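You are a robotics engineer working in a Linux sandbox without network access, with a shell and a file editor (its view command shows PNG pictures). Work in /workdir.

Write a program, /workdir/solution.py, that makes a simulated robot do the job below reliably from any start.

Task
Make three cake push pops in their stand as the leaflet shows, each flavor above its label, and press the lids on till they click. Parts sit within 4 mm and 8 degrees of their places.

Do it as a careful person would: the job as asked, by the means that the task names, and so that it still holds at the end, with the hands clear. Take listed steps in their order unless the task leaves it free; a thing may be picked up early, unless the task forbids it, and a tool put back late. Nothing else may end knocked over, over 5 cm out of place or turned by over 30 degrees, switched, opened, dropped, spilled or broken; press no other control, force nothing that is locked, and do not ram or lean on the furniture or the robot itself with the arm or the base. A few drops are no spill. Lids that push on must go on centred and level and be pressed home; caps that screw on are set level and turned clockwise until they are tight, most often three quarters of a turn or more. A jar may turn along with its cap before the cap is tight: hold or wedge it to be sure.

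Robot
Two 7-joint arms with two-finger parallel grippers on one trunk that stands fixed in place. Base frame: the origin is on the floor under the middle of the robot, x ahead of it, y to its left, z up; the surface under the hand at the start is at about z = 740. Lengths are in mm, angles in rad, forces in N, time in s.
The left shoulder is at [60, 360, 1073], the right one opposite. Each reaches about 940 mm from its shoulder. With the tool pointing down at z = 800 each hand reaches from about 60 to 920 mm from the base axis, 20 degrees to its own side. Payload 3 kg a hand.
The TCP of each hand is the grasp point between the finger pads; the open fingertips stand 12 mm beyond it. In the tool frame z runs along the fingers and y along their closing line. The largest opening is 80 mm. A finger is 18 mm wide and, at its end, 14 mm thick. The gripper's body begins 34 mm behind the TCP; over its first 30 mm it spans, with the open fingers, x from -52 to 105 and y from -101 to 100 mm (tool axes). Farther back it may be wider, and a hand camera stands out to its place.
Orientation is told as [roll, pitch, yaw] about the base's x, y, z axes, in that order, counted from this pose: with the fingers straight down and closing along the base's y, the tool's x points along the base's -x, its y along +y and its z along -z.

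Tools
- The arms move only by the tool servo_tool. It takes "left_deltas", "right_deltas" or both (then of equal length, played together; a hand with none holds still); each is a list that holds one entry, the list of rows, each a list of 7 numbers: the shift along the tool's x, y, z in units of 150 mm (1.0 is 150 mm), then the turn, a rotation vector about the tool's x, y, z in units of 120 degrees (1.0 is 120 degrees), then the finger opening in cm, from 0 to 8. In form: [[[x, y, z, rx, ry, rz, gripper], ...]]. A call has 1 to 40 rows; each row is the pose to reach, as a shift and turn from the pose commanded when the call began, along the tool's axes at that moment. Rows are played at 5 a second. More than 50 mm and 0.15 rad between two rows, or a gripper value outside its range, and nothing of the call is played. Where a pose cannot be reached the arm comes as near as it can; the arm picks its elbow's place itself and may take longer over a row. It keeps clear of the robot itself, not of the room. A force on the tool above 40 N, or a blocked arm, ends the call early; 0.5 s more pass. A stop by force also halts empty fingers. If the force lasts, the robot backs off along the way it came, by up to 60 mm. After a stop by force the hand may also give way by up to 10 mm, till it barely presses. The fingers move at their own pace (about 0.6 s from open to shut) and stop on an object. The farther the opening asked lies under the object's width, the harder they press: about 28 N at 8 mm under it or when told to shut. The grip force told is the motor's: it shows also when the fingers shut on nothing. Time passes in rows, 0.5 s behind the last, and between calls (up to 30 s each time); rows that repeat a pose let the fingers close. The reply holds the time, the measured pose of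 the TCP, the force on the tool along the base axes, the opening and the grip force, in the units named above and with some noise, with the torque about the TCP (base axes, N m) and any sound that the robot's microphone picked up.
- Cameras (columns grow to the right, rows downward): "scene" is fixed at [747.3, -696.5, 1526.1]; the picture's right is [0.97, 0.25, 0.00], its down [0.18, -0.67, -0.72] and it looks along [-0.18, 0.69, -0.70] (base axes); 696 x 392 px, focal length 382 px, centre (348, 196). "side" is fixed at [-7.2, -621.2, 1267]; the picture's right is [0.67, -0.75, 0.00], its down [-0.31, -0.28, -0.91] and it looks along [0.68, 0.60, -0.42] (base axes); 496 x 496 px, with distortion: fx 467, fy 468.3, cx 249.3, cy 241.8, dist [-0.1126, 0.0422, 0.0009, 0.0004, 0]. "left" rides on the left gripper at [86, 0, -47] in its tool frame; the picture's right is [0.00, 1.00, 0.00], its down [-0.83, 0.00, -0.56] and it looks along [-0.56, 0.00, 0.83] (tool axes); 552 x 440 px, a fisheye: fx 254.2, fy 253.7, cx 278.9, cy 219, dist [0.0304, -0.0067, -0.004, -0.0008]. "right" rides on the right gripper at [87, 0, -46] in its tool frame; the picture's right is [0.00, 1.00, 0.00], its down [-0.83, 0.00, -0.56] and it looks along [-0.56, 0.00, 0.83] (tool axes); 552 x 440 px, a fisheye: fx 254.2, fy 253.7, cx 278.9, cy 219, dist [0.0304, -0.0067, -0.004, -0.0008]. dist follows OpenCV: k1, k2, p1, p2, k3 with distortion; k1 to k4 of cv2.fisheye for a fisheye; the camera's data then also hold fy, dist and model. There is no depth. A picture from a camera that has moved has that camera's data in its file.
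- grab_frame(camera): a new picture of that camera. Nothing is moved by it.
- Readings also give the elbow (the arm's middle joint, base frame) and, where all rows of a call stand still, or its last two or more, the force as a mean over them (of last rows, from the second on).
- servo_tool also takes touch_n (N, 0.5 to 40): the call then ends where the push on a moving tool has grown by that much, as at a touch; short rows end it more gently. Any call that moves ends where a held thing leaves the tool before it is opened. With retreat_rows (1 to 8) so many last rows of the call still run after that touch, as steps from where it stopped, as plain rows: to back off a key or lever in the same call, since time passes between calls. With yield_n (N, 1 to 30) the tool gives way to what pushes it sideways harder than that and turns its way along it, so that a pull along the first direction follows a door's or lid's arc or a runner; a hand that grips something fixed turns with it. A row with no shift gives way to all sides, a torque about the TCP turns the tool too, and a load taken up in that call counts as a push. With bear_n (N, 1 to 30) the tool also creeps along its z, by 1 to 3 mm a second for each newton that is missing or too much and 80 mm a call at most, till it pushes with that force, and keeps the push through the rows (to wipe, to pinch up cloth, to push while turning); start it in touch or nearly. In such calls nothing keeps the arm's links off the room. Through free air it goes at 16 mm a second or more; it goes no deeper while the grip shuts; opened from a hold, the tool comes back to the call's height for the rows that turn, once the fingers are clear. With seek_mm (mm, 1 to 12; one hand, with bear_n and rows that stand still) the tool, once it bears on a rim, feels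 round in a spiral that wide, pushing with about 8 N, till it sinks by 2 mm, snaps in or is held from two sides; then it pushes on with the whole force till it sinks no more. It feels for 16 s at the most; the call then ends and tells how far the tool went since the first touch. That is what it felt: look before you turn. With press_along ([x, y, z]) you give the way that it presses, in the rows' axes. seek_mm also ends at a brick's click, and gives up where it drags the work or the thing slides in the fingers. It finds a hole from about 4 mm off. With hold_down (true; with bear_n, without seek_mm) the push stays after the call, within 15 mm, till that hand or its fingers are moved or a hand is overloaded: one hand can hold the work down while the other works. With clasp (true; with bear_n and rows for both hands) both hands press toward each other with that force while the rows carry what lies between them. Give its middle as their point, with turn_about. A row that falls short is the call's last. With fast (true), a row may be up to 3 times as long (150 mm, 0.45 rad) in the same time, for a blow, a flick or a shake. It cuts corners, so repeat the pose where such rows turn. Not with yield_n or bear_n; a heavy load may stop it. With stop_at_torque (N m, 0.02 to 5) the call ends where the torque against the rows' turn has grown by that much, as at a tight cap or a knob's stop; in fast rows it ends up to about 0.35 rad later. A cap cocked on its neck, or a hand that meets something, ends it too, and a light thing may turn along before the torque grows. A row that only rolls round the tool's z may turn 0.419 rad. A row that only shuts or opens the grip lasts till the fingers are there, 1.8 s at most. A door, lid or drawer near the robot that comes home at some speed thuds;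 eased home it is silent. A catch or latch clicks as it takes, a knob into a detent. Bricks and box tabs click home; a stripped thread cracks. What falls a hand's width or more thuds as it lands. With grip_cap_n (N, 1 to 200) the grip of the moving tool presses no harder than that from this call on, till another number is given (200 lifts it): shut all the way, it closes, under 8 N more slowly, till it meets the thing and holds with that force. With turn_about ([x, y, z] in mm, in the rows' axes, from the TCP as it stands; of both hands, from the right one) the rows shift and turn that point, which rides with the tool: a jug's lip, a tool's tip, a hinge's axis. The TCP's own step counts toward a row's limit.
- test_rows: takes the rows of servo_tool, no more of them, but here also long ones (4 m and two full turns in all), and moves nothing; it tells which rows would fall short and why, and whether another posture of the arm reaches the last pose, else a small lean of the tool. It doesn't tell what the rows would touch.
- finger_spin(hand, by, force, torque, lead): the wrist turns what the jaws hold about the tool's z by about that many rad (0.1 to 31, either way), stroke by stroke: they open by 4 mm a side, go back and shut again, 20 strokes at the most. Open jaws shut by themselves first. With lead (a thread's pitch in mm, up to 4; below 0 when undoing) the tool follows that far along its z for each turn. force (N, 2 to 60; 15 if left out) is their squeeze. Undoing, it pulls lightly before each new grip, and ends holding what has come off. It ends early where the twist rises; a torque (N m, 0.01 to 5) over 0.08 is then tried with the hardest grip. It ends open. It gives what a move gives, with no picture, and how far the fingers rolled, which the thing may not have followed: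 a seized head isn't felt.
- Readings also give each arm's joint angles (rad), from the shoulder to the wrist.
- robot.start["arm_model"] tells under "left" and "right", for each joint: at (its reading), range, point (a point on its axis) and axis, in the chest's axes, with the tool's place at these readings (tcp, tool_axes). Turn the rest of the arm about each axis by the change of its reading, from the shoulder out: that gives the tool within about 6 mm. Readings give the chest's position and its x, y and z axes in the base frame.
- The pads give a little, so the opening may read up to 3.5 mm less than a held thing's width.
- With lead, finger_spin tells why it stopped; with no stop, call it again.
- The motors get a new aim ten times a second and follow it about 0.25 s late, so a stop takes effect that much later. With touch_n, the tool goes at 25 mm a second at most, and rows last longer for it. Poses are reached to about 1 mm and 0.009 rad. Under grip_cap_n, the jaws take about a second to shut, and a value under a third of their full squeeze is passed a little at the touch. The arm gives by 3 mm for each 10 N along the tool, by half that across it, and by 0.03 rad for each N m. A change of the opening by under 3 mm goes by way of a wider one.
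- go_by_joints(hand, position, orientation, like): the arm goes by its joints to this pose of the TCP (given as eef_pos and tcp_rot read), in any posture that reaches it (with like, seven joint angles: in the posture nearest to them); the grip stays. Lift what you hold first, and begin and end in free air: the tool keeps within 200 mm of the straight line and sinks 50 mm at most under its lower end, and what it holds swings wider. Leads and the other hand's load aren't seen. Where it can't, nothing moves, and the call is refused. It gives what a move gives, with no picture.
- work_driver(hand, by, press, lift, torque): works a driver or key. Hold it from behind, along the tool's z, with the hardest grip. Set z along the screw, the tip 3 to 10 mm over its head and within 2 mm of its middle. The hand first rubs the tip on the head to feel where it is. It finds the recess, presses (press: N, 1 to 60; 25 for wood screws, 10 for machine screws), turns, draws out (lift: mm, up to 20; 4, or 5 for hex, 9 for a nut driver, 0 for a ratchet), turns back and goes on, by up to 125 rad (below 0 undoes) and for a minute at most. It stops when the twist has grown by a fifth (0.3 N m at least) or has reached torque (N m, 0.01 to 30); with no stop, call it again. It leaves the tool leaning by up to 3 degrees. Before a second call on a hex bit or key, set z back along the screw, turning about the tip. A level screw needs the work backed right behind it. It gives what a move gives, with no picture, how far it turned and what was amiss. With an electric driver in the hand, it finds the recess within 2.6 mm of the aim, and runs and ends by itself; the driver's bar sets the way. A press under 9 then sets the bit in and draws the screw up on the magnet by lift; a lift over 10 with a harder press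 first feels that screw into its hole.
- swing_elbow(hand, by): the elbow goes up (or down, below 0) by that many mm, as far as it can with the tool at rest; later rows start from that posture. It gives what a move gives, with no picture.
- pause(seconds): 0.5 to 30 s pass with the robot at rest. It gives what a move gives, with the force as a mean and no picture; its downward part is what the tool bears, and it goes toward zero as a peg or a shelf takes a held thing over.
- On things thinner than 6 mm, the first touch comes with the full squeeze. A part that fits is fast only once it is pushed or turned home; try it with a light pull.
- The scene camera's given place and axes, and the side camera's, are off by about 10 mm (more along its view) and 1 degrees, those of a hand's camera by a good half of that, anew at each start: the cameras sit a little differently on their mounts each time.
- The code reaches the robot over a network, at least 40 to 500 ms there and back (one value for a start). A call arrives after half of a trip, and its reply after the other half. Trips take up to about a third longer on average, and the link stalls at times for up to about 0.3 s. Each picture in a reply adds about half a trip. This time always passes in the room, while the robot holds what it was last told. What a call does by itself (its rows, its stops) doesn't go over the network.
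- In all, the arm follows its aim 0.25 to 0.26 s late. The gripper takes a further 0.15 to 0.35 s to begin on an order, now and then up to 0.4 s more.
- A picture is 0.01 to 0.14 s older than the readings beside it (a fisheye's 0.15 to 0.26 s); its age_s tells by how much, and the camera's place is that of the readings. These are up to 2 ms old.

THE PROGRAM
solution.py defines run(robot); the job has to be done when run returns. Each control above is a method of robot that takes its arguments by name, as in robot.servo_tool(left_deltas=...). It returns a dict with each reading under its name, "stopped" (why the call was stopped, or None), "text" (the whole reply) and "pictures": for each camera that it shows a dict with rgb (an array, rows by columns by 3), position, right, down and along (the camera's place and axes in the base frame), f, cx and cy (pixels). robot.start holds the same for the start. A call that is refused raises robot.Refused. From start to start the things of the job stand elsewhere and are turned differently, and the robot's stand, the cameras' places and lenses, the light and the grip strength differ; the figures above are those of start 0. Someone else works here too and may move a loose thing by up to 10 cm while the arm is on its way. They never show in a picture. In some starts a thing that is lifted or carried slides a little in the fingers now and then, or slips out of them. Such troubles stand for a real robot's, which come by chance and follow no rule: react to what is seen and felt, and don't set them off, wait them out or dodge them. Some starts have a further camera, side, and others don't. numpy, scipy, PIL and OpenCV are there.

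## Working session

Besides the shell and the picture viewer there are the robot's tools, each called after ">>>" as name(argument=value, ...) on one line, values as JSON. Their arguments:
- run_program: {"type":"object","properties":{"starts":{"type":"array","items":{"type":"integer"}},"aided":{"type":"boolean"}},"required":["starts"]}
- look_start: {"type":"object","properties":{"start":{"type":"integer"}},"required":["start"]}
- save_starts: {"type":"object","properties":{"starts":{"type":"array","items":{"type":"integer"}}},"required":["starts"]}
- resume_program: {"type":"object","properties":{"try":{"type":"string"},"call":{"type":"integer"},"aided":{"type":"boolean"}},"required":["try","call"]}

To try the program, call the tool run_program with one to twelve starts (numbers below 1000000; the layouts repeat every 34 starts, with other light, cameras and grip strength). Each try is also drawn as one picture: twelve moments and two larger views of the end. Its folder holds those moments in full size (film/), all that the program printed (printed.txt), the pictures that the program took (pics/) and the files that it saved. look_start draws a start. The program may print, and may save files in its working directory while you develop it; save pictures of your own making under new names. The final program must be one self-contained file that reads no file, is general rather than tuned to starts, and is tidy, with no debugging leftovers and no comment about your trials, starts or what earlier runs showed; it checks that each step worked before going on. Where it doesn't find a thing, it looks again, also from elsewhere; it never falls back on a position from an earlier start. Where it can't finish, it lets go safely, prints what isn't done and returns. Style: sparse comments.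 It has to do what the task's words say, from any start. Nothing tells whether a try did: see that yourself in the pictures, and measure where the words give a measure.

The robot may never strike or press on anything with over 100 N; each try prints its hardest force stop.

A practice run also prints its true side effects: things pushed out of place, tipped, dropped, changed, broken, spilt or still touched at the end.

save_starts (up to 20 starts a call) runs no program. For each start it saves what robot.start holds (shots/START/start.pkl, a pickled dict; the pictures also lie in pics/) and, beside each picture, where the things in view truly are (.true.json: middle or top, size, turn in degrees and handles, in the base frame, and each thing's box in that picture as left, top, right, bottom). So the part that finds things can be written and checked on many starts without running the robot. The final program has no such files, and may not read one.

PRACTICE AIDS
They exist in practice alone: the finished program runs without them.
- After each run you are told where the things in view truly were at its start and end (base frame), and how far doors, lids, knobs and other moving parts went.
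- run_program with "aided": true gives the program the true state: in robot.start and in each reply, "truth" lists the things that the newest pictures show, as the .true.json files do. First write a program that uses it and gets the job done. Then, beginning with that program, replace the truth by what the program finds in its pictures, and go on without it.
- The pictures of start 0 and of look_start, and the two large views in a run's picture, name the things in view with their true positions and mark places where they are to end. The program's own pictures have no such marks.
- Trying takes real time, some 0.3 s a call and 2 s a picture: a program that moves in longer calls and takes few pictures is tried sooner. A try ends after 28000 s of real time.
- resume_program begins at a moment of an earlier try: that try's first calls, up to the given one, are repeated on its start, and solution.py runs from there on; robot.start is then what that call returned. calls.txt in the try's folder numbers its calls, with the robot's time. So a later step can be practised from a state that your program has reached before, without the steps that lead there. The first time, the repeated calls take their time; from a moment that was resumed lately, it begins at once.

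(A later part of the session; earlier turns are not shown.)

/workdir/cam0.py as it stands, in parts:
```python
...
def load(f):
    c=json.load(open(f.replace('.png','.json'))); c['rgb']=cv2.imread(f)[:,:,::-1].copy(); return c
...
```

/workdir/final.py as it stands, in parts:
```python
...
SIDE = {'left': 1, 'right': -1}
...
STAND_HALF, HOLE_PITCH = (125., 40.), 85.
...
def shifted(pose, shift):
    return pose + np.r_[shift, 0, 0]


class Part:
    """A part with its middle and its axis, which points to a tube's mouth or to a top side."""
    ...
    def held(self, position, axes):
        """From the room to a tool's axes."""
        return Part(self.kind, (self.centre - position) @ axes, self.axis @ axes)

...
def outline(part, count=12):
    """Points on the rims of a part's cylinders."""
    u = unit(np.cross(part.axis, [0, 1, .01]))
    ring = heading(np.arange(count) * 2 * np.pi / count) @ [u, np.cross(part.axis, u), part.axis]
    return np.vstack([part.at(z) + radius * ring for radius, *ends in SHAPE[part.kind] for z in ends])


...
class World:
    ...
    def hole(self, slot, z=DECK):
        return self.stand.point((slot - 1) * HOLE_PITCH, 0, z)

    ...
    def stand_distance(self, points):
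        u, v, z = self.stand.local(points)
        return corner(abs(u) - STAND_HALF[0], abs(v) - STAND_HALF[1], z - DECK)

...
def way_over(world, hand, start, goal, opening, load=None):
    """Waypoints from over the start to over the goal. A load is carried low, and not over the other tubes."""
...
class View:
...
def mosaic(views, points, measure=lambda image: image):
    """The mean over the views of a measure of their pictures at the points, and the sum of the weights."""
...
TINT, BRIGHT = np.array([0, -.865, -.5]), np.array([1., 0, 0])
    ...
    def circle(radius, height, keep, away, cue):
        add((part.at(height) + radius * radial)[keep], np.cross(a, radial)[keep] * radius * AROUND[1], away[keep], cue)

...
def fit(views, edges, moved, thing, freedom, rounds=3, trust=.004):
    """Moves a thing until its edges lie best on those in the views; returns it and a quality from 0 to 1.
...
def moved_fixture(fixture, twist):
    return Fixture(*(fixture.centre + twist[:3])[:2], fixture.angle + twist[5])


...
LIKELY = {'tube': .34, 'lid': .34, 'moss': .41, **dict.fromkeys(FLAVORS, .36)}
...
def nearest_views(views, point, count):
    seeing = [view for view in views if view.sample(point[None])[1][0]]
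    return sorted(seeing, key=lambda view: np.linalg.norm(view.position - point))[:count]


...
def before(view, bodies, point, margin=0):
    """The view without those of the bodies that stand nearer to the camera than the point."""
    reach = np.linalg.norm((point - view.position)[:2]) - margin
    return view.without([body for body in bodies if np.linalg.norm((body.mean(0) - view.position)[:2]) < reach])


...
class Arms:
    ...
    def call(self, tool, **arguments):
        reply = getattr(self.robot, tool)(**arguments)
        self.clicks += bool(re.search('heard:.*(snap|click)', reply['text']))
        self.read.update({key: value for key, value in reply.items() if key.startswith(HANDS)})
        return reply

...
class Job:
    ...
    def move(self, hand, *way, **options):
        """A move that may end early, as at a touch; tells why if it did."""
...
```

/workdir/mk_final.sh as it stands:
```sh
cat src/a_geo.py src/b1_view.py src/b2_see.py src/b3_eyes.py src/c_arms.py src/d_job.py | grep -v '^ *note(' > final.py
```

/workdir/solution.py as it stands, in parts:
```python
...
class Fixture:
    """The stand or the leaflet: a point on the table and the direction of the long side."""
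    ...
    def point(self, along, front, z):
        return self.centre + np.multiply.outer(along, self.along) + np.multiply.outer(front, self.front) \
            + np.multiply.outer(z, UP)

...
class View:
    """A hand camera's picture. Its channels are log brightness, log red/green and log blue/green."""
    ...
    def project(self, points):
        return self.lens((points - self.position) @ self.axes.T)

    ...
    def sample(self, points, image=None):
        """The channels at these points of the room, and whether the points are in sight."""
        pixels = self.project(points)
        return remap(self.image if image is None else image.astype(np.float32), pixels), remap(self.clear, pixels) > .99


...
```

```bash
cd /workdir; cat t_leaf.py | head -30; awk 'length>125 {print NR": "length}' solution.py
```

```text
exec(open('devdata.py').read())
N=[]
def note(*a): N.append(a)
for d in sys.argv[1:]:
    try: get,L=run_views(d); ns=[e['n'] for e in L if 'pic' in e]; views=[get(n) for n in ns[:12]]; T=merged_truth([e for e in L if 'pic' in e][:12])
    except Exception: views,T=calibrated(d); views=views[:12]
    tl=leaflet_from_truth([t for t in T if 'leaf' in t['name']][0])
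    floor = plane(MAP_X, MAP_Y, TABLE + 1)
    pale = mosaic(views, floor, lambda image: np.clip(image @ PALE, 0, .25))[0]
    response, turn = sweep([(pale, FOOT_TEMPLATE)], np.arange(-130, -49, 2) * DEG); P=peaks(response,.03,40)
    rank=[i for i,c in enumerate(P) if np.linalg.norm((floor[c]-tl.centre)[:2])<30]
    f=find_leaflet(views); print(d[5:],rank,np.round([response[c] for c in P[:3]],2),f and np.round(f.centre-tl.centre,1)[:2],'%.2f'%N[-1][1],flush=True)
395: 129
640: 134
662: 127
786: 130
807: 131
949: 130
1217: 128
1219: 126
```

```bash
cd /workdir && python - <<'E'
import pickle,cv2,numpy as np
L=pickle.load(open('runs/026_start1017/log.pkl','rb'))
T=[t for e in L for t in (e.get('truth') or []) if 'leaf' in t['name']]
print(T[0] if T else None)
import solution as S
sv=[e for e in L if e['type']=='note' and e['what'][0]=='survey'][0]['what']
lf=sv[2]; F=S.Fixture(lf['centre'][0],lf['centre'][1],lf['angle'])
u,h=np.meshgrid(np.linspace(-215,215,1200),np.linspace(305,0,850))
P=F.point(u,-h*np.sin(S.LEAFLET_LEAN),740+h*np.cos(S.LEAFLET_LEAN))
best=None
for e in L:
    if 'pic' in e:
        p=dict(e['pic']); p['rgb']=cv2.imdecode(p['png'],1)
        v=S.View(p,e['hand'],e['frame'],e['width'])
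        im,ok=v.sample(P[::20,::20],v.rgb)
        px=v.project(P[::20,::20]); area=cv2.contourArea(cv2.convexHull(px.reshape(-1,2).astype(np.float32)))
        sc=ok.mean()**6*area
        if best is None or sc>best[0]: best=(sc,v,e['n'])
im,ok=best[1].sample(P,best[1].rgb); print(best[2])
cv2.imwrite('v/a.png',np.clip(im[...,::-1]*1.3,0,255).astype(np.uint8))
E
```

```text
{'name': 'push pop leaflet', 'centre': [912.0, 178.0, 873.0], 'size': [420.0, 193.0, 265.0], 'yaw': -92.0, 'tilt': 0, 'foot_top_z': [740.0, 1005.0]}
18
```

View /workdir/v/a.png

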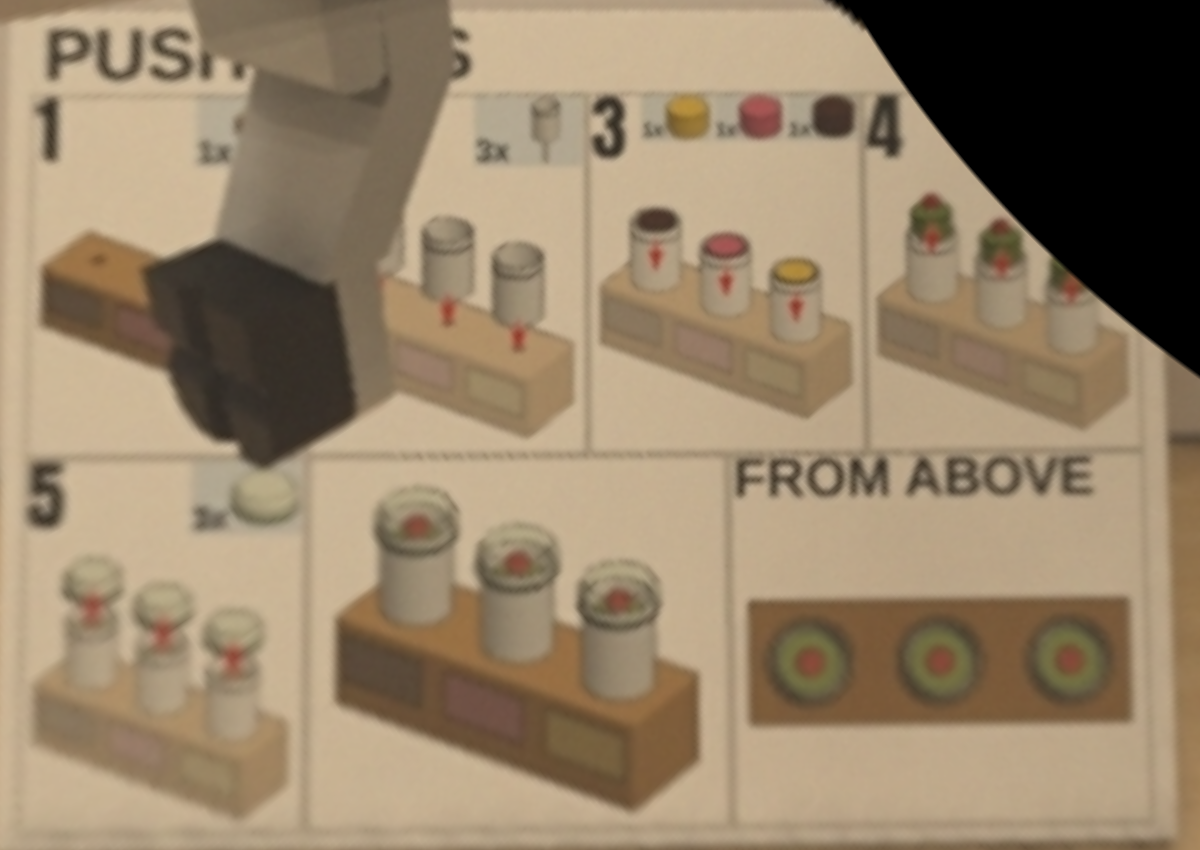

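```bash
cd /workdir && awk 'length>120 {print NR": "$0}' solution.py | cut -c1-150
```

```text
187:                   [[x, y, z] for x, z in ((85, -44), (95, -54), (105, -65), (69, -56), (50, -72)) for y in (-14, 0, 14)]])
362:             choices = seeds[rng.integers(len(seeds), size=count)] + spread * rng.normal(size=(count, 4)) * [.06, .08, 5, 3]
395:     return [shifted(pose, back * max(abs(lean) - 62 * DEG, 0) - UP * 1.5), shifted(pose, back * (abs(lean) - 30 * DEG) - UP * 8)]
406:         + 2 * np.clip(140 - world.stand_distance(spots), 0, None) + 3 * np.clip(-SIDE[hand] * spots[:, 1] - 120, 0, None) \
579:         cv2.fillPoly(mask, [np.vstack([edge, [[2000, edge[-1, 1]], [2000, 2000], [-2000, 2000], [-2000, edge[0, 1]]]])], 0)
637:                 fit = cv2.matchTemplate(image[i - reach:i + reach + 1, j - reach:j + reach + 1], patch, cv2.TM_CCOEFF_NORMED)
640:                     seen.append((other, i + a - search + vertex(*fit[a - 1:a + 2, b]), j + b - search + vertex(*fit[a, b - 1:b + 2])))
662:             q = ((points[point[seen_in == k]] - position) @ axes.T - mount[:3]) @ Rotation.from_rotvec(mount[3:]).as_matrix().T
786:         circle(radius, height, np.linalg.norm((1 - share) * radius * radial + share * (toward @ u) * u, axis=1) < 25, radial, cue)
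807:         + cues[:, 3:4] * np.linalg.norm(drop * [16, 22, 22], axis=-1) + cues[:, 4:] * np.linalg.norm(curve * [20, 20, 20], axis=-1)
886:         out.append([np.linspace(a, b, count + 2)[1:-1], *(np.tile(v, (count, 1)) for v in ((b - a) / count, away, cue))])
912: FOOT_TEMPLATE = [(-205, 205, 2, 10, -1), (-205, 205, -10, -2, 1), (-250, -215, -10, -2, -.25), (215, 250, -10, -2, -.25)]
949:             response = response + cv2.filter2D(image, -1, sum(m * w / m.sum() for m, w in masks), borderType=cv2.BORDER_REPLICATE)
989:         colors, weights = mosaic(facing, stand.point(np.add.outer([-HOLE_PITCH, 0, HOLE_PITCH], u), side * STAND_HALF[1], z))
1003:     fits = [fit(nearest_views(views, floor[cell], 6), leaflet_edges, moved_fixture, Fixture(*floor[cell][:2], turn[cell]),
1018:     patches = ndimage.label(ndimage.binary_opening((np.linalg.norm(colors[..., 1:], axis=-1) < .09) & seen, iterations=5))[0]
1020:     table = cv2.fillConvexPoly(np.zeros(wood.shape, np.uint8), cv2.convexHull(cv2.findNonZero(wood.astype(np.uint8))), 1)
1021:     marble = (np.linalg.norm(colors[..., 1:] - COLOR['marble'], axis=-1) < .1) & (colors @ TINT < .04) & seen & (table > 0)
1022:     marble = ndimage.binary_opening(ndimage.binary_fill_holes(ndimage.binary_closing(marble, iterations=3)), np.ones((9, 9)))
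1092:         if quality > LIKELY[kind] and all(np.linalg.norm(part.centre - other.centre) > 25 for other in [*known, *found]):
1195:             guesses = [Part(load.kind, load.centre + [shift, 0, sink], Rotation.from_rotvec([0, turn, 0]).apply(load.axis))
1217:         guess = Part('hole', self.world.hole(slot)) if load.kind == 'tube' else Part('cup', self.world.hole(slot, SEAT['tube']))
1219:         cover = [outline(Part('cup', held.centre, held.axis)), outline(held)[24:]] if load.kind == 'tube' else [outline(held)]
1239:         guesses = [moved_fixture(world.stand, np.r_[shift, 0, 0, 0, 0]) for shift in grid(*[np.arange(-100, 101, 20)] * 2)]
1376:             self.call('go_by_joints', hand=hand, position=pose[:3].tolist(), like=posture(hand, pose[None])[0][0].tolist(),
1422:         return self.move(hand, *way_over(self.world, hand, self.arms.goal[hand], goal, width, self.load), opening=opening)
1505:         around = world.stand.point(*np.array([(-70, 100), (70, 100), (-70, -100), (70, -100), (-190, 0), (190, 0)]).T, TABLE)
```

```bash
cd /workdir && cp final.py /tmp/before.py && python - <<'E'
import glob
# pure line wraps: (unique fragment, break before this text, indent of the continuation)
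W=[("[[x, y, z] for x, z in ((85, -44)"," for y in (-14, 0, 14)",19),
("choices = seeds[rng.integers"," + spread * rng.normal",-16),
("return [shifted(pose, back * max"," shifted(pose, back * (abs(lean) - 30",12),
("+ 2 * np.clip(140 - world.stand_distance(spots), 0, None) + 3"," + 3 * np.clip(-SIDE",-8),
("cv2.fillPoly(mask, [np.vstack([edge"," [-2000, 2000], [-2000, edge",46),
("fit = cv2.matchTemplate("," cv2.TM_CCOEFF_NORMED",40),
("seen.append((other, i + a"," j + b - search",33),
("q = ((points[point[seen_in"," @ Rotation.from_rotvec(mount",-16),
("circle(radius, height, np.linalg.norm((1 - share)"," radial, cue)",15),
("+ cues[:, 3:4] * np.linalg"," + cues[:, 4:]",-8),
("out.append([np.linspace(a, b, count + 2)"," *(np.tile",20),
("FOOT_TEMPLATE = "," (-250, -215",17),
("response = response + cv2.filter2D"," borderType",47),
("colors, weights = mosaic(facing, stand.point("," side * STAND_HALF[1], z",53),
("fits = [fit(nearest_views(views, floor[cell], 6)"," Fixture(*floor",16),
("patches = ndimage.label(ndimage.binary_opening("," iterations=5",51),
("table = cv2.fillConvexPoly(np.zeros"," cv2.convexHull",31),
("marble = (np.linalg.norm(colors"," & (colors @ TINT",-8),
("marble = ndimage.binary_opening("," np.ones((9, 9))",36),
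("if quality > LIKELY[kind] and all("," for other in [*known",42),
("guesses = [Part(load.kind, load.centre + [shift"," Rotation.from_rotvec",28),
("guess = Part('hole', self.world.hole(slot)) if"," else Part('cup'",-12),
("cover = [outline(Part('cup', held.centre"," if load.kind == 'tube' else",-12),
("guesses = [moved_fixture(world.stand, np.r_[shift"," for shift in grid",19),
("self.call('go_by_joints'"," like=posture",22),
("return self.move(hand, *way_over("," opening=opening)",25),
("around = world.stand.point(*np.array([(-70"," (-190, 0), (190",46)]
for key,at,ind in W:
    hit=0
    for p in glob.glob('src/*.py'):
        lines=open(p).read().split('\n')
        for i,l in enumerate(lines):
            if key in l and len(l)>120:
                k=l.rindex(at); hit+=1
                lines[i]=l[:k]+(' \\' if ind<0 else '')+'\n'+' '*abs(ind)+l[k+1:]
        open(p,'w').write('\n'.join(lines))
    assert hit==1,(key,hit)
E
sh mk_final.sh && python - <<'E'
import ast
print(ast.dump(ast.parse(open('/tmp/before.py').read()))==ast.dump(ast.parse(open('/workdir/final.py').read())))
E
awk 'length>120' final.py; diff /tmp/before.py final.py | grep '^>' | cut -c1-130; cp final.py solution.py; md5sum solution.py
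```

```text
True
>                   [[x, y, z] for x, z in ((85, -44), (95, -54), (105, -65), (69, -56), (50, -72))
>                    for y in (-14, 0, 14)]])
>             choices = seeds[rng.integers(len(seeds), size=count)] \
>                 + spread * rng.normal(size=(count, 4)) * [.06, .08, 5, 3]
>     return [shifted(pose, back * max(abs(lean) - 62 * DEG, 0) - UP * 1.5),
>             shifted(pose, back * (abs(lean) - 30 * DEG) - UP * 8)]
>         + 2 * np.clip(140 - world.stand_distance(spots), 0, None) \
>         + 3 * np.clip(-SIDE[hand] * spots[:, 1] - 120, 0, None) \
>         cv2.fillPoly(mask, [np.vstack([edge, [[2000, edge[-1, 1]], [2000, 2000],
>                                               [-2000, 2000], [-2000, edge[0, 1]]]])], 0)
>                 fit = cv2.matchTemplate(image[i - reach:i + reach + 1, j - reach:j + reach + 1], patch,
>                                         cv2.TM_CCOEFF_NORMED)
>                     seen.append((other, i + a - search + vertex(*fit[a - 1:a + 2, b]),
>                                  j + b - search + vertex(*fit[a, b - 1:b + 2])))
>             q = ((points[point[seen_in == k]] - position) @ axes.T - mount[:3]) \
>                 @ Rotation.from_rotvec(mount[3:]).as_matrix().T
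>         circle(radius, height, np.linalg.norm((1 - share) * radius * radial + share * (toward @ u) * u, axis=1) < 25,
>                radial, cue)
>         + cues[:, 3:4] * np.linalg.norm(drop * [16, 22, 22], axis=-1) \
>         + cues[:, 4:] * np.linalg.norm(curve * [20, 20, 20], axis=-1)
>         out.append([np.linspace(a, b, count + 2)[1:-1],
>                     *(np.tile(v, (count, 1)) for v in ((b - a) / count, away, cue))])
> FOOT_TEMPLATE = [(-205, 205, 2, 10, -1), (-205, 205, -10, -2, 1),
>                  (-250, -215, -10, -2, -.25), (215, 250, -10, -2, -.25)]
>             response = response + cv2.filter2D(image, -1, sum(m * w / m.sum() for m, w in masks),
>                                                borderType=cv2.BORDER_REPLICATE)
>         colors, weights = mosaic(facing, stand.point(np.add.outer([-HOLE_PITCH, 0, HOLE_PITCH], u),
>                                                      side * STAND_HALF[1], z))
>     fits = [fit(nearest_views(views, floor[cell], 6), leaflet_edges, moved_fixture,
>                 Fixture(*floor[cell][:2], turn[cell]),
>     patches = ndimage.label(ndimage.binary_opening((np.linalg.norm(colors[..., 1:], axis=-1) < .09) & seen,
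>                                                    iterations=5))[0]
>     table = cv2.fillConvexPoly(np.zeros(wood.shape, np.uint8),
>                                cv2.convexHull(cv2.findNonZero(wood.astype(np.uint8))), 1)
>     marble = (np.linalg.norm(colors[..., 1:] - COLOR['marble'], axis=-1) < .1) \
>         & (colors @ TINT < .04) & seen & (table > 0)
>     marble = ndimage.binary_opening(ndimage.binary_fill_holes(ndimage.binary_closing(marble, iterations=3)),
>                                     np.ones((9, 9)))
>         if quality > LIKELY[kind] and all(np.linalg.norm(part.centre - other.centre) > 25
>                                           for other in [*known, *found]):
>             guesses = [Part(load.kind, load.centre + [shift, 0, sink],
>                             Rotation.from_rotvec([0, turn, 0]).apply(load.axis))
>         guess = Part('hole', self.world.hole(slot)) if load.kind == 'tube' \
>             else Part('cup', self.world.hole(slot, SEAT['tube']))
>         cover = [outline(Part('cup', held.centre, held.axis)), outline(held)[24:]] \
>             if load.kind == 'tube' else [outline(held)]
>         guesses = [moved_fixture(world.stand, np.r_[shift, 0, 0, 0, 0])
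>                    for shift in grid(*[np.arange(-100, 101, 20)] * 2)]
>             self.call('go_by_joints', hand=hand, position=pose[:3].tolist(),
>                       like=posture(hand, pose[None])[0][0].tolist(),
>         return self.move(hand, *way_over(self.world, hand, self.arms.goal[hand], goal, width, self.load),
>                          opening=opening)
>         around = world.stand.point(*np.array([(-70, 100), (70, 100), (-70, -100), (70, -100),
>                                               (-190, 0), (190, 0)]).T, TABLE)
353fa366b0683e2f457e0e2d0c51c9e7  solution.py
```

>>> run_program(starts=[2040,2041,2042,2043,2046,2047,2048,2049,2050,2053])

```text
start 2040: the program ran to its end; ended at 758 s after 279 calls; force stops 0; side effects: none; picture: runs/027_start2040/film.png
truly, at the start (base frame, mm): push pop stand middle [583.0, 126.0, 775.0], turned -13.0 degrees; push pop tube middle [621.0, 335.0, 773.0], turned -64.0 degrees; push pop tube middle [585.0, 409.0, 773.0], turned -64.0 degrees; push pop tube middle [547.0, 486.0, 773.0], turned -64.0 degrees; cocoa sponge round middle [496.0, -75.0, 752.0], turned 77.0 degrees; berry sponge round middle [687.0, -2.0, 752.0], turned -84.0 degrees; lemon sponge round middle [480.0, -154.0, 752.0], turned -150.0 degrees; moss sponge round middle [851.0, -208.0, 761.0], turned 16.0 degrees; moss sponge round middle [945.0, -268.0, 761.0], turned -108.0 degrees; moss sponge round middle [680.0, -88.0, 769.0], turned 32.0 degrees; push pop lid middle [595.0, -346.0, 752.0], turned -133.0 degrees; push pop lid middle [588.0, 0.0, 752.0], turned -45.0 degrees; push pop lid middle [669.0, -242.0, 760.0], turned 128.0 degrees; marble sponge board middle [668.0, -180.0, 744.0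], turned -90.0 degrees; marble tube board middle [589.0, 413.0, 748.0], turned -64.0 degrees
truly, at the end (base frame, mm): push pop stand middle [583.0, 126.0, 775.0], turned -13.0 degrees; push pop tube middle [500.0, 146.0, 814.0], turned 176.0 degrees; push pop tube middle [583.0, 125.0, 814.0], turned -176.0 degrees; push pop tube middle [666.0, 106.0, 814.0], turned 169.0 degrees; cocoa sponge round middle [501.0, 145.0, 826.0], turned 79.0 degrees; berry sponge round middle [583.0, 125.0, 826.0], turned -60.0 degrees; lemon sponge round middle [665.0, 106.0, 826.0], turned -148.0 degrees; moss sponge round middle [584.0, 126.0, 860.0], turned 10.0 degrees; moss sponge round middle [500.0, 147.0, 860.0], turned 68.0 degrees; moss sponge round middle [666.0, 106.0, 860.0], turned 34.0 degrees; push pop lid middle [500.0, 146.0, 882.0], turned -139.0 degrees; push pop lid middle [666.0, 106.0, 882.0], turned -59.0 degrees; push pop lid middle [583.0, 125.0, 882.0], turned 131.0 degrees; marble tube board middle [589.0, 413.0, 748.0], turned -64.0 degrees

start 2041: the program ran to its end; ended at 1201 s after 376 calls; force stops 0; side effects: none; picture: runs/027_start2041/film.png
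truly, at the start (base frame, mm): push pop stand middle [646.0, 60.0, 775.0], turned -91.0 degrees; push pop tube middle [713.0, 254.0, 773.0], turned -93.0 degrees; push pop tube middle [717.0, 336.0, 773.0], turned -93.0 degrees; push pop tube middle [722.0, 422.0, 773.0], turned -93.0 degrees; cocoa sponge round middle [718.0, -399.0, 752.0], turned -179.0 degrees; berry sponge round middle [516.0, -1.0, 752.0], turned -108.0 degrees; lemon sponge round middle [600.0, -132.0, 760.0], turned -126.0 degrees; moss sponge round middle [718.0, -212.0, 769.0], turned -24.0 degrees; moss sponge round middle [784.0, 91.0, 761.0], turned 89.0 degrees; moss sponge round middle [416.0, -246.0, 761.0], turned -31.0 degrees; push pop lid middle [711.0, -306.0, 760.0], turned 100.0 degrees; push pop lid middle [769.0, -96.0, 757.0], turned 18.0 degrees; push pop lid middle [889.0, -378.0, 752.0], turned 83.0 degrees; marble sponge board middle [675.0, -220.0, 744.0], turned -88.0 degrees; marble tube board middle [723.0, 338.0, 748.0], turned -93.0 degrees
truly, at the end (base frame, mm): push pop stand middle [646.0, 60.0, 775.0], turned -91.0 degrees; push pop tube middle [646.0, 61.0, 814.0], turned -168.0 degrees; push pop tube middle [647.0, 145.0, 814.0], turned -153.0 degrees; push pop tube middle [644.0, -25.0, 814.0], turned -9.0 degrees; cocoa sponge round middle [647.0, 145.0, 826.0], turned 135.0 degrees; berry sponge round middle [647.0, 60.0, 826.0], turned -109.0 degrees; lemon sponge round middle [642.0, -26.0, 826.0], turned -127.0 degrees; moss sponge round middle [643.0, -25.0, 860.0], turned -35.0 degrees; moss sponge round middle [646.0, 61.0, 860.0], turned 87.0 degrees; moss sponge round middle [648.0, 146.0, 860.0], turned -56.0 degrees; push pop lid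 middle [644.0, -25.0, 882.0], turned 137.0 degrees; push pop lid middle [647.0, 145.0, 882.0], turned -149.0 degrees; push pop lid middle [646.0, 61.0, 882.0], turned 36.0 degrees

start 2042: the program ran to its end; ended at 865 s after 274 calls; force stops 0; side effects: none; picture: runs/027_start2042/film.png
truly, at the start (base frame, mm): push pop stand middle [676.0, 29.0, 775.0], turned -88.0 degrees; push pop tube middle [628.0, 245.0, 773.0], turned -106.0 degrees; push pop tube middle [650.0, 324.0, 773.0], turned -106.0 degrees; push pop tube middle [674.0, 407.0, 773.0], turned -106.0 degrees; cocoa sponge round middle [400.0, -143.0, 752.0], turned 69.0 degrees; berry sponge round middle [788.0, 33.0, 752.0], turned -80.0 degrees; lemon sponge round middle [687.0, -194.0, 760.0], turned -88.0 degrees; moss sponge round middle [650.0, -343.0, 769.0], turned -97.0 degrees; moss sponge round middle [464.0, -304.0, 761.0], turned -83.0 degrees; moss sponge round middle [580.0, -162.0, 769.0], turned -26.0 degrees; push pop lid middle [773.0, -165.0, 760.0], turned 134.0 degrees; push pop lid middle [578.0, -13.0, 752.0], turned -97.0 degrees; push pop lid middle [781.0, -311.0, 760.0], turned -56.0 degrees; marble tube board middle [657.0, 324.0, 748.0], turned -106.0 degrees; marble sponge board middle [668.0, -230.0, 744.0], turned -90.0 degrees; push pop leaflet middle [927.0, 50.0, 873.0], turned -90.0 degrees
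truly, at the end (base frame, mm): push pop stand middle [676.0, 29.0, 775.0], turned -88.0 degrees; push pop tube middle [674.0, 113.0, 814.0], turned 169.0 degrees; push pop tube middle [679.0, -57.0, 814.0], turned 156.0 degrees; push pop tube middle [675.0, 28.0, 814.0], turned 139.0 degrees; cocoa sponge round middle [674.0, 113.0, 826.0], turned 70.0 degrees; berry sponge round middle [676.0, 28.0, 826.0], turned -79.0 degrees; lemon sponge round middle [678.0, -58.0, 826.0], turned -86.0 degrees; moss sponge round middle [678.0, -58.0, 860.0], turned -95.0 degrees; moss sponge round middle [673.0, 112.0, 860.0], turned -149.0 degrees; moss sponge round middle [674.0, 27.0, 860.0], turned -24.0 degrees; push pop lid middle [679.0, -57.0, 882.0], turned 98.0 degrees; push pop lid middle [674.0, 113.0, 882.0], turned -72.0 degrees; push pop lid middle [675.0, 28.0, 882.0], turned -99.0 degrees

start 2043: the program ran to its end; ended at 803 s after 288 calls; force stops 0; side effects: none; picture: runs/027_start2043/film.png
truly, at the start (base frame, mm): push pop stand middle [673.0, 60.0, 775.0], turned -85.0 degrees; push pop tube middle [591.0, 272.0, 773.0], turned -96.0 degrees; push pop tube middle [599.0, 353.0, 773.0], turned -96.0 degrees; push pop tube middle [608.0, 439.0, 773.0], turned -96.0 degrees; cocoa sponge round middle [531.0, -41.0, 752.0], turned -81.0 degrees; berry sponge round middle [465.0, -197.0, 752.0], turned -133.0 degrees; lemon sponge round middle [457.0, -117.0, 752.0], turned 26.0 degrees; moss sponge round middle [722.0, -452.0, 761.0], turned -87.0 degrees; moss sponge round middle [712.0, -119.0, 769.0], turned -155.0 degrees; moss sponge round middle [780.0, 6.0, 761.0], turned 114.0 degrees; push pop lid middle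 [746.0, -230.0, 760.0], turned -90.0 degrees; push pop lid middle [849.0, -229.0, 752.0], turned -73.0 degrees; push pop lid middle [675.0, -311.0, 760.0], turned -19.0 degrees; marble sponge board middle [668.0, -230.0, 744.0], turned -90.0 degrees; marble tube board middle [605.0, 355.0, 748.0], turned -96.0 degrees; push pop leaflet middle [928.0, 68.0, 873.0], turned -90.0 degrees
truly, at the end (base frame, mm): push pop stand middle [673.0, 60.0, 775.0], turned -85.0 degrees; push pop tube middle [666.0, 144.0, 814.0], turned -159.0 degrees; push pop tube middle [672.0, 61.0, 814.0], turned -180.0 degrees; push pop tube middle [680.0, -24.0, 814.0], turned 173.0 degrees; cocoa sponge round middle [665.0, 145.0, 826.0], turned -79.0 degrees; berry sponge round middle [671.0, 61.0, 826.0], turned -131.0 degrees; lemon sponge round middle [679.0, -24.0, 826.0], turned 23.0 degrees; moss sponge round middle [679.0, -25.0, 860.0], turned -89.0 degrees; moss sponge round middle [671.0, 61.0, 860.0], turned -157.0 degrees; moss sponge round middle [667.0, 144.0, 860.0], turned 163.0 degrees; push pop lid middle [680.0, -24.0, 882.0], turned -131.0 degrees; push pop lid middle [666.0, 144.0, 882.0], turned -38.0 degrees; push pop lid middle [672.0, 61.0, 882.0], turned -65.0 degrees; marble tube board middle [605.0, 355.0, 748.0], turned -96.0 degrees

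start 2046: the program ran to its end; ended at 780 s after 299 calls; force stops 0; side effects: none; picture: runs/027_start2046/film.png
truly, at the start (base frame, mm): push pop stand middle [551.0, 30.0, 775.0], turned -40.0 degrees; push pop tube middle [568.0, 214.0, 773.0], turned -101.0 degrees; push pop tube middle [584.0, 294.0, 773.0], turned -101.0 degrees; push pop tube middle [601.0, 378.0, 773.0], turned -101.0 degrees; cocoa sponge round middle [543.0, -172.0, 752.0], turned -166.0 degrees; berry sponge round middle [676.0, -230.0, 760.0], turned 149.0 degrees; lemon sponge round middle [672.0, -313.0, 760.0], turned 94.0 degrees; moss sponge round middle [902.0, -375.0, 761.0], turned 0.0 degrees; moss sponge round middle [808.0, 10.0, 761.0], turned -112.0 degrees; moss sponge round middle [720.0, -416.0, 765.0], turned 166.0 degrees; push pop lid middle [851.0, -275.0, 757.0], turned 5.0 degrees; push pop lid middle [812.0, -155.0, 758.0], turned -177.0 degrees; push pop lid middle [542.0, -309.0, 752.0], turned -160.0 degrees; marble tube board middle [590.0, 295.0, 748.0], turned -101.0 degrees; marble sponge board middle [718.0, -280.0, 744.0], turned -90.0 degrees
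truly, at the end (base frame, mm): push pop stand middle [551.0, 30.0, 775.0], turned -40.0 degrees; push pop tube middle [488.0, 85.0, 814.0], turned -176.0 degrees; push pop tube middle [551.0, 30.0, 814.0], turned -178.0 degrees; push pop tube middle [615.0, -26.0, 814.0], turned 168.0 degrees; cocoa sponge round middle [488.0, 85.0, 826.0], turned -169.0 degrees; berry sponge round middle [551.0, 30.0, 826.0], turned 146.0 degrees; lemon sponge round middle [616.0, -26.0, 826.0], turned 99.0 degrees; moss sponge round middle [487.0, 84.0, 860.0], turned 110.0 degrees; moss sponge round middle [550.0, 31.0, 860.0], turned -32.0 degrees; moss sponge round middle [614.0, -24.0, 860.0], turned 174.0 degrees; push pop lid middle [551.0, 30.0, 882.0], turned -43.0 degrees; push pop lid middle [488.0, 85.0, 882.0], turned -157.0 degrees; push pop lid middle [615.0, -26.0, 882.0], turned -161.0 degrees; marble tube board middle [590.0, 295.0, 748.0], turned -101.0 degrees

start 2047: the program ran to its end; ended at 844 s after 287 calls; force stops 0; side effects: none; picture: runs/027_start2047/film.png
truly, at the start (base frame, mm): push pop stand middle [644.0, 139.0, 775.0], turned -89.0 degrees; push pop tube middle [608.0, 376.0, 773.0], turned -93.0 degrees; push pop tube middle [612.0, 458.0, 773.0], turned -93.0 degrees; push pop tube middle [616.0, 544.0, 773.0], turned -93.0 degrees; cocoa sponge round middle [745.0, 115.0, 752.0], turned 97.0 degrees; berry sponge round middle [446.0, -16.0, 752.0], turned 96.0 degrees; lemon sponge round middle [680.0, -262.0, 759.0], turned -75.0 degrees; moss sponge round middle [747.0, 31.0, 761.0], turned 71.0 degrees; moss sponge round middle [597.0, -92.0, 769.0], turned -166.0 degrees; moss sponge round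 middle [522.0, 66.0, 761.0], turned -159.0 degrees; push pop lid middle [487.0, -307.0, 752.0], turned -113.0 degrees; push pop lid middle [754.0, -57.0, 760.0], turned -87.0 degrees; push pop lid middle [417.0, -166.0, 752.0], turned 19.0 degrees; marble sponge board middle [680.0, -138.0, 744.0], turned -87.0 degrees; marble tube board middle [618.0, 459.0, 748.0], turned -93.0 degrees; push pop leaflet middle [928.0, 156.0, 873.0], turned -89.0 degrees
truly, at the end (base frame, mm): push pop stand middle [644.0, 139.0, 775.0], turned -89.0 degrees; push pop tube middle [645.0, 54.0, 814.0], turned -173.0 degrees; push pop tube middle [645.0, 140.0, 814.0], turned -173.0 degrees; push pop tube middle [642.0, 223.0, 814.0], turned -159.0 degrees; cocoa sponge round middle [640.0, 223.0, 826.0], turned 99.0 degrees; berry sponge round middle [644.0, 139.0, 826.0], turned 97.0 degrees; lemon sponge round middle [645.0, 53.0, 826.0], turned -32.0 degrees; moss sponge round middle [645.0, 54.0, 860.0], turned 73.0 degrees; moss sponge round middle [644.0, 139.0, 860.0], turned -166.0 degrees; moss sponge round middle [641.0, 222.0, 860.0], turned -158.0 degrees; push pop lid middle [642.0, 223.0, 882.0], turned 113.0 degrees; push pop lid middle [645.0, 140.0, 882.0], turned -86.0 degrees; push pop lid middle [645.0, 54.0, 882.0], turned 22.0 degrees; marble tube board middle [618.0, 459.0, 748.0], turned -93.0 degrees

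start 2048: the program ran to its end; ended at 789 s after 282 calls; force stops 0; side effects: none; picture: runs/027_start2048/film.png
truly, at the start (base frame, mm): push pop stand middle [636.0, -61.0, 775.0], turned -72.0 degrees; push pop tube middle [661.0, 178.0, 773.0], turned -99.0 degrees; push pop tube middle [674.0, 259.0, 773.0], turned -99.0 degrees; push pop tube middle [686.0, 344.0, 773.0], turned -99.0 degrees; cocoa sponge round middle [539.0, -260.0, 759.0], turned 125.0 degrees; berry sponge round middle [519.0, 24.0, 752.0], turned -82.0 degrees; lemon sponge round middle [905.0, -375.0, 752.0], turned -84.0 degrees; moss sponge round middle [479.0, -88.0, 761.0], turned 103.0 degrees; moss sponge round middle [392.0, -288.0, 761.0], turned 18.0 degrees; moss sponge round middle [632.0, -366.0, 769.0], turned 145.0 degrees; push pop lid middle [769.0, -107.0, 752.0], turned 26.0 degrees; push pop lid middle [768.0, -210.0, 757.0], turned -157.0 degrees; push pop lid middle [828.0, -383.0, 752.0], turned 24.0 degrees; marble sponge board middle [665.0, -332.0, 744.0], turned -89.0 degrees
truly, at the end (base frame, mm): push pop stand middle [636.0, -61.0, 775.0], turned -72.0 degrees; push pop tube middle [609.0, 19.0, 814.0], turned -169.0 degrees; push pop tube middle [662.0, -143.0, 814.0], turned 153.0 degrees; push pop tube middle [635.0, -62.0, 814.0], turned 143.0 degrees; cocoa sponge round middle [610.0, 19.0, 826.0], turned -121.0 degrees; berry sponge round middle [637.0, -61.0, 826.0], turned -88.0 degrees; lemon sponge round middle [663.0, -141.0, 826.0], turned -6.0 degrees; moss sponge round middle [636.0, -62.0, 860.0], turned 105.0 degrees; moss sponge round middle [610.0, 18.0, 860.0], turned 21.0 degrees; moss sponge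 round middle [661.0, -144.0, 860.0], turned 148.0 degrees; push pop lid middle [609.0, 19.0, 882.0], turned 14.0 degrees; push pop lid middle [635.0, -62.0, 882.0], turned -123.0 degrees; push pop lid middle [662.0, -143.0, 882.0], turned 4.0 degrees

start 2049: the program ran to its end; ended at 781 s after 256 calls; force stops 0; side effects: none; picture: runs/027_start2049/film.png
truly, at the start (base frame, mm): push pop stand middle [578.0, 6.0, 775.0], turned 169.0 degrees; push pop tube middle [626.0, 279.0, 773.0], turned -117.0 degrees; push pop tube middle [663.0, 352.0, 773.0], turned -117.0 degrees; push pop tube middle [702.0, 429.0, 773.0], turned -117.0 degrees; cocoa sponge round middle [837.0, -43.0, 752.0], turned 98.0 degrees; berry sponge round middle [694.0, 126.0, 752.0], turned -106.0 degrees; lemon sponge round middle [555.0, -408.0, 752.0], turned 80.0 degrees; moss sponge round middle [776.0, -346.0, 769.0], turned -40.0 degrees; moss sponge round middle [473.0, -152.0, 761.0], turned -43.0 degrees; moss sponge round middle [726.0, -420.0, 761.0], turned -140.0 degrees; push pop lid middle [591.0, -255.0, 758.0], turned -4.0 degrees; push pop lid middle [783.0, 144.0, 752.0], turned -10.0 degrees; push pop lid middle [888.0, -307.0, 752.0], turned -100.0 degrees; marble tube board middle [670.0, 352.0, 748.0], turned -117.0 degrees; marble sponge board middle [718.0, -230.0, 744.0], turned -90.0 degrees
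truly, at the end (base frame, mm): push pop stand middle [578.0, 6.0, 775.0], turned 169.0 degrees; push pop tube middle [662.0, -10.0, 814.0], turned -180.0 degrees; push pop tube middle [578.0, 6.0, 814.0], turned 179.0 degrees; push pop tube middle [495.0, 23.0, 814.0], turned 170.0 degrees; cocoa sponge round middle [660.0, -10.0, 826.0], turned 154.0 degrees; berry sponge round middle [577.0, 7.0, 826.0], turned -102.0 degrees; lemon sponge round middle [495.0, 23.0, 826.0], turned 83.0 degrees; moss sponge round middle [661.0, -11.0, 860.0], turned -36.0 degrees; moss sponge round middle [495.0, 23.0, 860.0], turned -39.0 degrees; moss sponge round middle [578.0, 5.0, 860.0], turned -144.0 degrees; push pop lid middle [578.0, 6.0, 882.0], turned 0.0 degrees; push pop lid middle [661.0, -10.0, 883.0], turned -7.0 degrees; push pop lid middle [495.0, 23.0, 882.0], turned -158.0 degrees

start 2050: the program ran to its end; ended at 805 s after 288 calls; force stops 0; side effects: none; picture: runs/027_start2050/film.png
truly, at the start (base frame, mm): push pop stand middle [518.0, 252.0, 775.0], turned 160.0 degrees; push pop tube middle [543.0, 462.0, 773.0], turned -114.0 degrees; push pop tube middle [576.0, 537.0, 773.0], turned -114.0 degrees; push pop tube middle [611.0, 616.0, 773.0], turned -114.0 degrees; cocoa sponge round middle [401.0, -68.0, 752.0], turned -153.0 degrees; berry sponge round middle [696.0, 197.0, 752.0], turned -89.0 degrees; lemon sponge round middle [651.0, -191.0, 752.0], turned 56.0 degrees; moss sponge round middle [449.0, 88.0, 761.0], turned 150.0 degrees; moss sponge round middle [705.0, 291.0, 761.0], turned 24.0 degrees; moss sponge round middle [811.0, -190.0, 761.0], turned -71.0 degrees; push pop lid middle [737.0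, 39.0, 760.0], turned 142.0 degrees; push pop lid middle [591.0, 37.0, 760.0], turned 94.0 degrees; push pop lid middle [877.0, -21.0, 752.0], turned -56.0 degrees; marble sponge board middle [668.0, -30.0, 744.0], turned -90.0 degrees; marble tube board middle [582.0, 536.0, 748.0], turned -114.0 degrees; push pop leaflet middle [933.0, 256.0, 873.0], turned -90.0 degrees
truly, at the end (base frame, mm): push pop stand middle [518.0, 252.0, 775.0], turned 160.0 degrees; push pop tube middle [438.0, 282.0, 814.0], turned -166.0 degrees; push pop tube middle [518.0, 251.0, 814.0], turned -161.0 degrees; push pop tube middle [597.0, 224.0, 814.0], turned 176.0 degrees; cocoa sponge round middle [596.0, 223.0, 826.0], turned -151.0 degrees; berry sponge round middle [517.0, 251.0, 826.0], turned -95.0 degrees; lemon sponge round middle [438.0, 281.0, 826.0], turned -17.0 degrees; moss sponge round middle [517.0, 252.0, 860.0], turned 151.0 degrees; moss sponge round middle [597.0, 224.0, 860.0], turned 28.0 degrees; moss sponge round middle [437.0, 282.0, 860.0], turned -38.0 degrees; push pop lid middle [597.0, 224.0, 882.0], turned 144.0 degrees; push pop lid middle [518.0, 251.0, 882.0], turned 97.0 degrees; push pop lid middle [438.0, 282.0, 882.0], turned 92.0 degrees; marble tube board middle [582.0, 536.0, 748.0], turned -114.0 degrees

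start 2053: the program ran to its end; ended at 789 s after 270 calls; force stops 0; side effects: none; picture: runs/027_start2053/film.png
truly, at the start (base frame, mm): push pop stand middle [696.0, 164.0, 775.0], turned 76.0 degrees; push pop tube middle [590.0, 399.0, 773.0], turned -115.0 degrees; push pop tube middle [624.0, 474.0, 773.0], turned -115.0 degrees; push pop tube middle [659.0, 552.0, 773.0], turned -115.0 degrees; cocoa sponge round middle [492.0, -55.0, 752.0], turned -121.0 degrees; berry sponge round middle [601.0, -6.0, 759.0], turned 137.0 degrees; lemon sponge round middle [744.0, -68.0, 760.0], turned 44.0 degrees; moss sponge round middle [585.0, -132.0, 769.0], turned -122.0 degrees; moss sponge round middle [512.0, 46.0, 761.0], turned 83.0 degrees; moss sponge round middle [835.0, -164.0, 761.0], turned -167.0 degrees; push pop lid middle [651.0, -344.0, 752.0], turned 71.0 degrees; push pop lid middle [566.0, 236.0, 752.0], turned -99.0 degrees; push pop lid middle [673.0, -225.0, 760.0], turned -1.0 degrees; marble sponge board middle [668.0, -130.0, 744.0], turned -90.0 degrees; marble tube board middle [630.0, 473.0, 748.0], turned -115.0 degrees
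truly, at the end (base frame, mm): push pop stand middle [696.0, 164.0, 775.0], turned 76.0 degrees; push pop tube middle [677.0, 82.0, 814.0], turned -163.0 degrees; push pop tube middle [717.0, 246.0, 814.0], turned -157.0 degrees; push pop tube middle [696.0, 164.0, 814.0], turned -168.0 degrees; cocoa sponge round middle [676.0, 82.0, 826.0], turned -119.0 degrees; berry sponge round middle [697.0, 165.0, 826.0], turned 137.0 degrees; lemon sponge round middle [717.0, 247.0, 826.0], turned 54.0 degrees; moss sponge round middle [676.0, 81.0, 860.0], turned -121.0 degrees; moss sponge round middle [716.0, 247.0, 860.0], turned 85.0 degrees; moss sponge round middle [697.0, 163.0, 860.0], turned 180.0 degrees; push pop lid middle [696.0, 164.0, 882.0], turned -39.0 degrees; push pop lid middle [717.0, 246.0, 882.0], turned -127.0 degrees; push pop lid middle [677.0, 82.0, 882.0], turned -67.0 degrees; marble tube board middle [630.0, 473.0, 748.0], turned -115.0 degrees
```

```bash
cd /workdir && ls runs/027_start2040 runs/027_start2040/film | head -40; head -5 runs/027_start2040/calls.txt | cut -c1-300; for d in runs/027_*; do echo "$d printed=[$(cat $d/printed.txt | head -3)] snap=$(grep -c snap $d/calls.txt) thud=$(grep -c thud $d/calls.txt) left=$(grep -c 'left the tool' $d/calls.txt)"; done; cut -d' ' -f2- runs/027_start2041/calls.txt | sed 's/[0-9.]\+//g' | sort | uniq -c | sort -rn | head -12 | cut -c1-220
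```

```text
runs/027_start2040:
calls.txt
film
film.png
pics
printed.txt
solution.py

runs/027_start2040/film:
00_0s.png
01_30s.png
02_87s.png
03_114s.png
04_148s.png
05_193s.png
06_248s.png
07_316s.png
08_400s.png
09_505s.png
10_626s.png
11_758s.png
1 3.1 s servo_tool
2 6.3 s servo_tool
3 6.4 s grab_frame
4 10.0 s servo_tool
5 10.1 s grab_frame
runs/027_start2040 printed=[] snap=0 thud=0 left=0
runs/027_start2041 printed=[] snap=0 thud=0 left=0
runs/027_start2042 printed=[] snap=0 thud=0 left=0
runs/027_start2043 printed=[] snap=0 thud=0 left=0
runs/027_start2046 printed=[] snap=0 thud=0 left=0
runs/027_start2047 printed=[] snap=0 thud=0 left=0
runs/027_start2048 printed=[] snap=0 thud=0 left=0
runs/027_start2049 printed=[] snap=0 thud=0 left=0
runs/027_start2050 printed=[] snap=0 thud=0 left=0
runs/027_start2053 printed=[] snap=0 thud=0 left=0
    284  s servo_tool
     89  s grab_frame
      3  s go_by_joints
```

```bash
cd /workdir && cat > ends.py <<'E'
"""ends.py RUNS: the last film frame (cropped) and the last hand picture of each run"""
import sys,glob,cv2,numpy as np
tiles=[]
for d in sys.argv[1:]:
    p=sorted(glob.glob(d+'/pics/*.png'))[-1]; a=cv2.imread(p); a=cv2.resize(a[40:400,96:456],(300,300))
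    f=cv2.imread(sorted(glob.glob(d+'/film/*.png'))[-1]); h,w=f.shape[:2]; f=cv2.resize(f[:,w//2-h//2-w//16:w//2+h//2-w//16],(300,300))
    t=np.vstack([f,a]); cv2.putText(t,d.split('start')[-1],(5,22),0,.8,(0,255,255),2); tiles.append(t)
while len(tiles)%5: tiles.append(tiles[0]*0)
cv2.imwrite('v/a.png',np.vstack([np.hstack(tiles[i:i+5]) for i in range(0,len(tiles),5)]))
E
python ends.py runs/027_*; ls runs/027_start2040/pics | tail -4; python -c "
import cv2;print(cv2.imread('runs/027_start2040/film/11_758s.png').shape)"
```

```text
308_right.json
308_right.png
310_right.json
310_right.png
(400, 640, 3)
```

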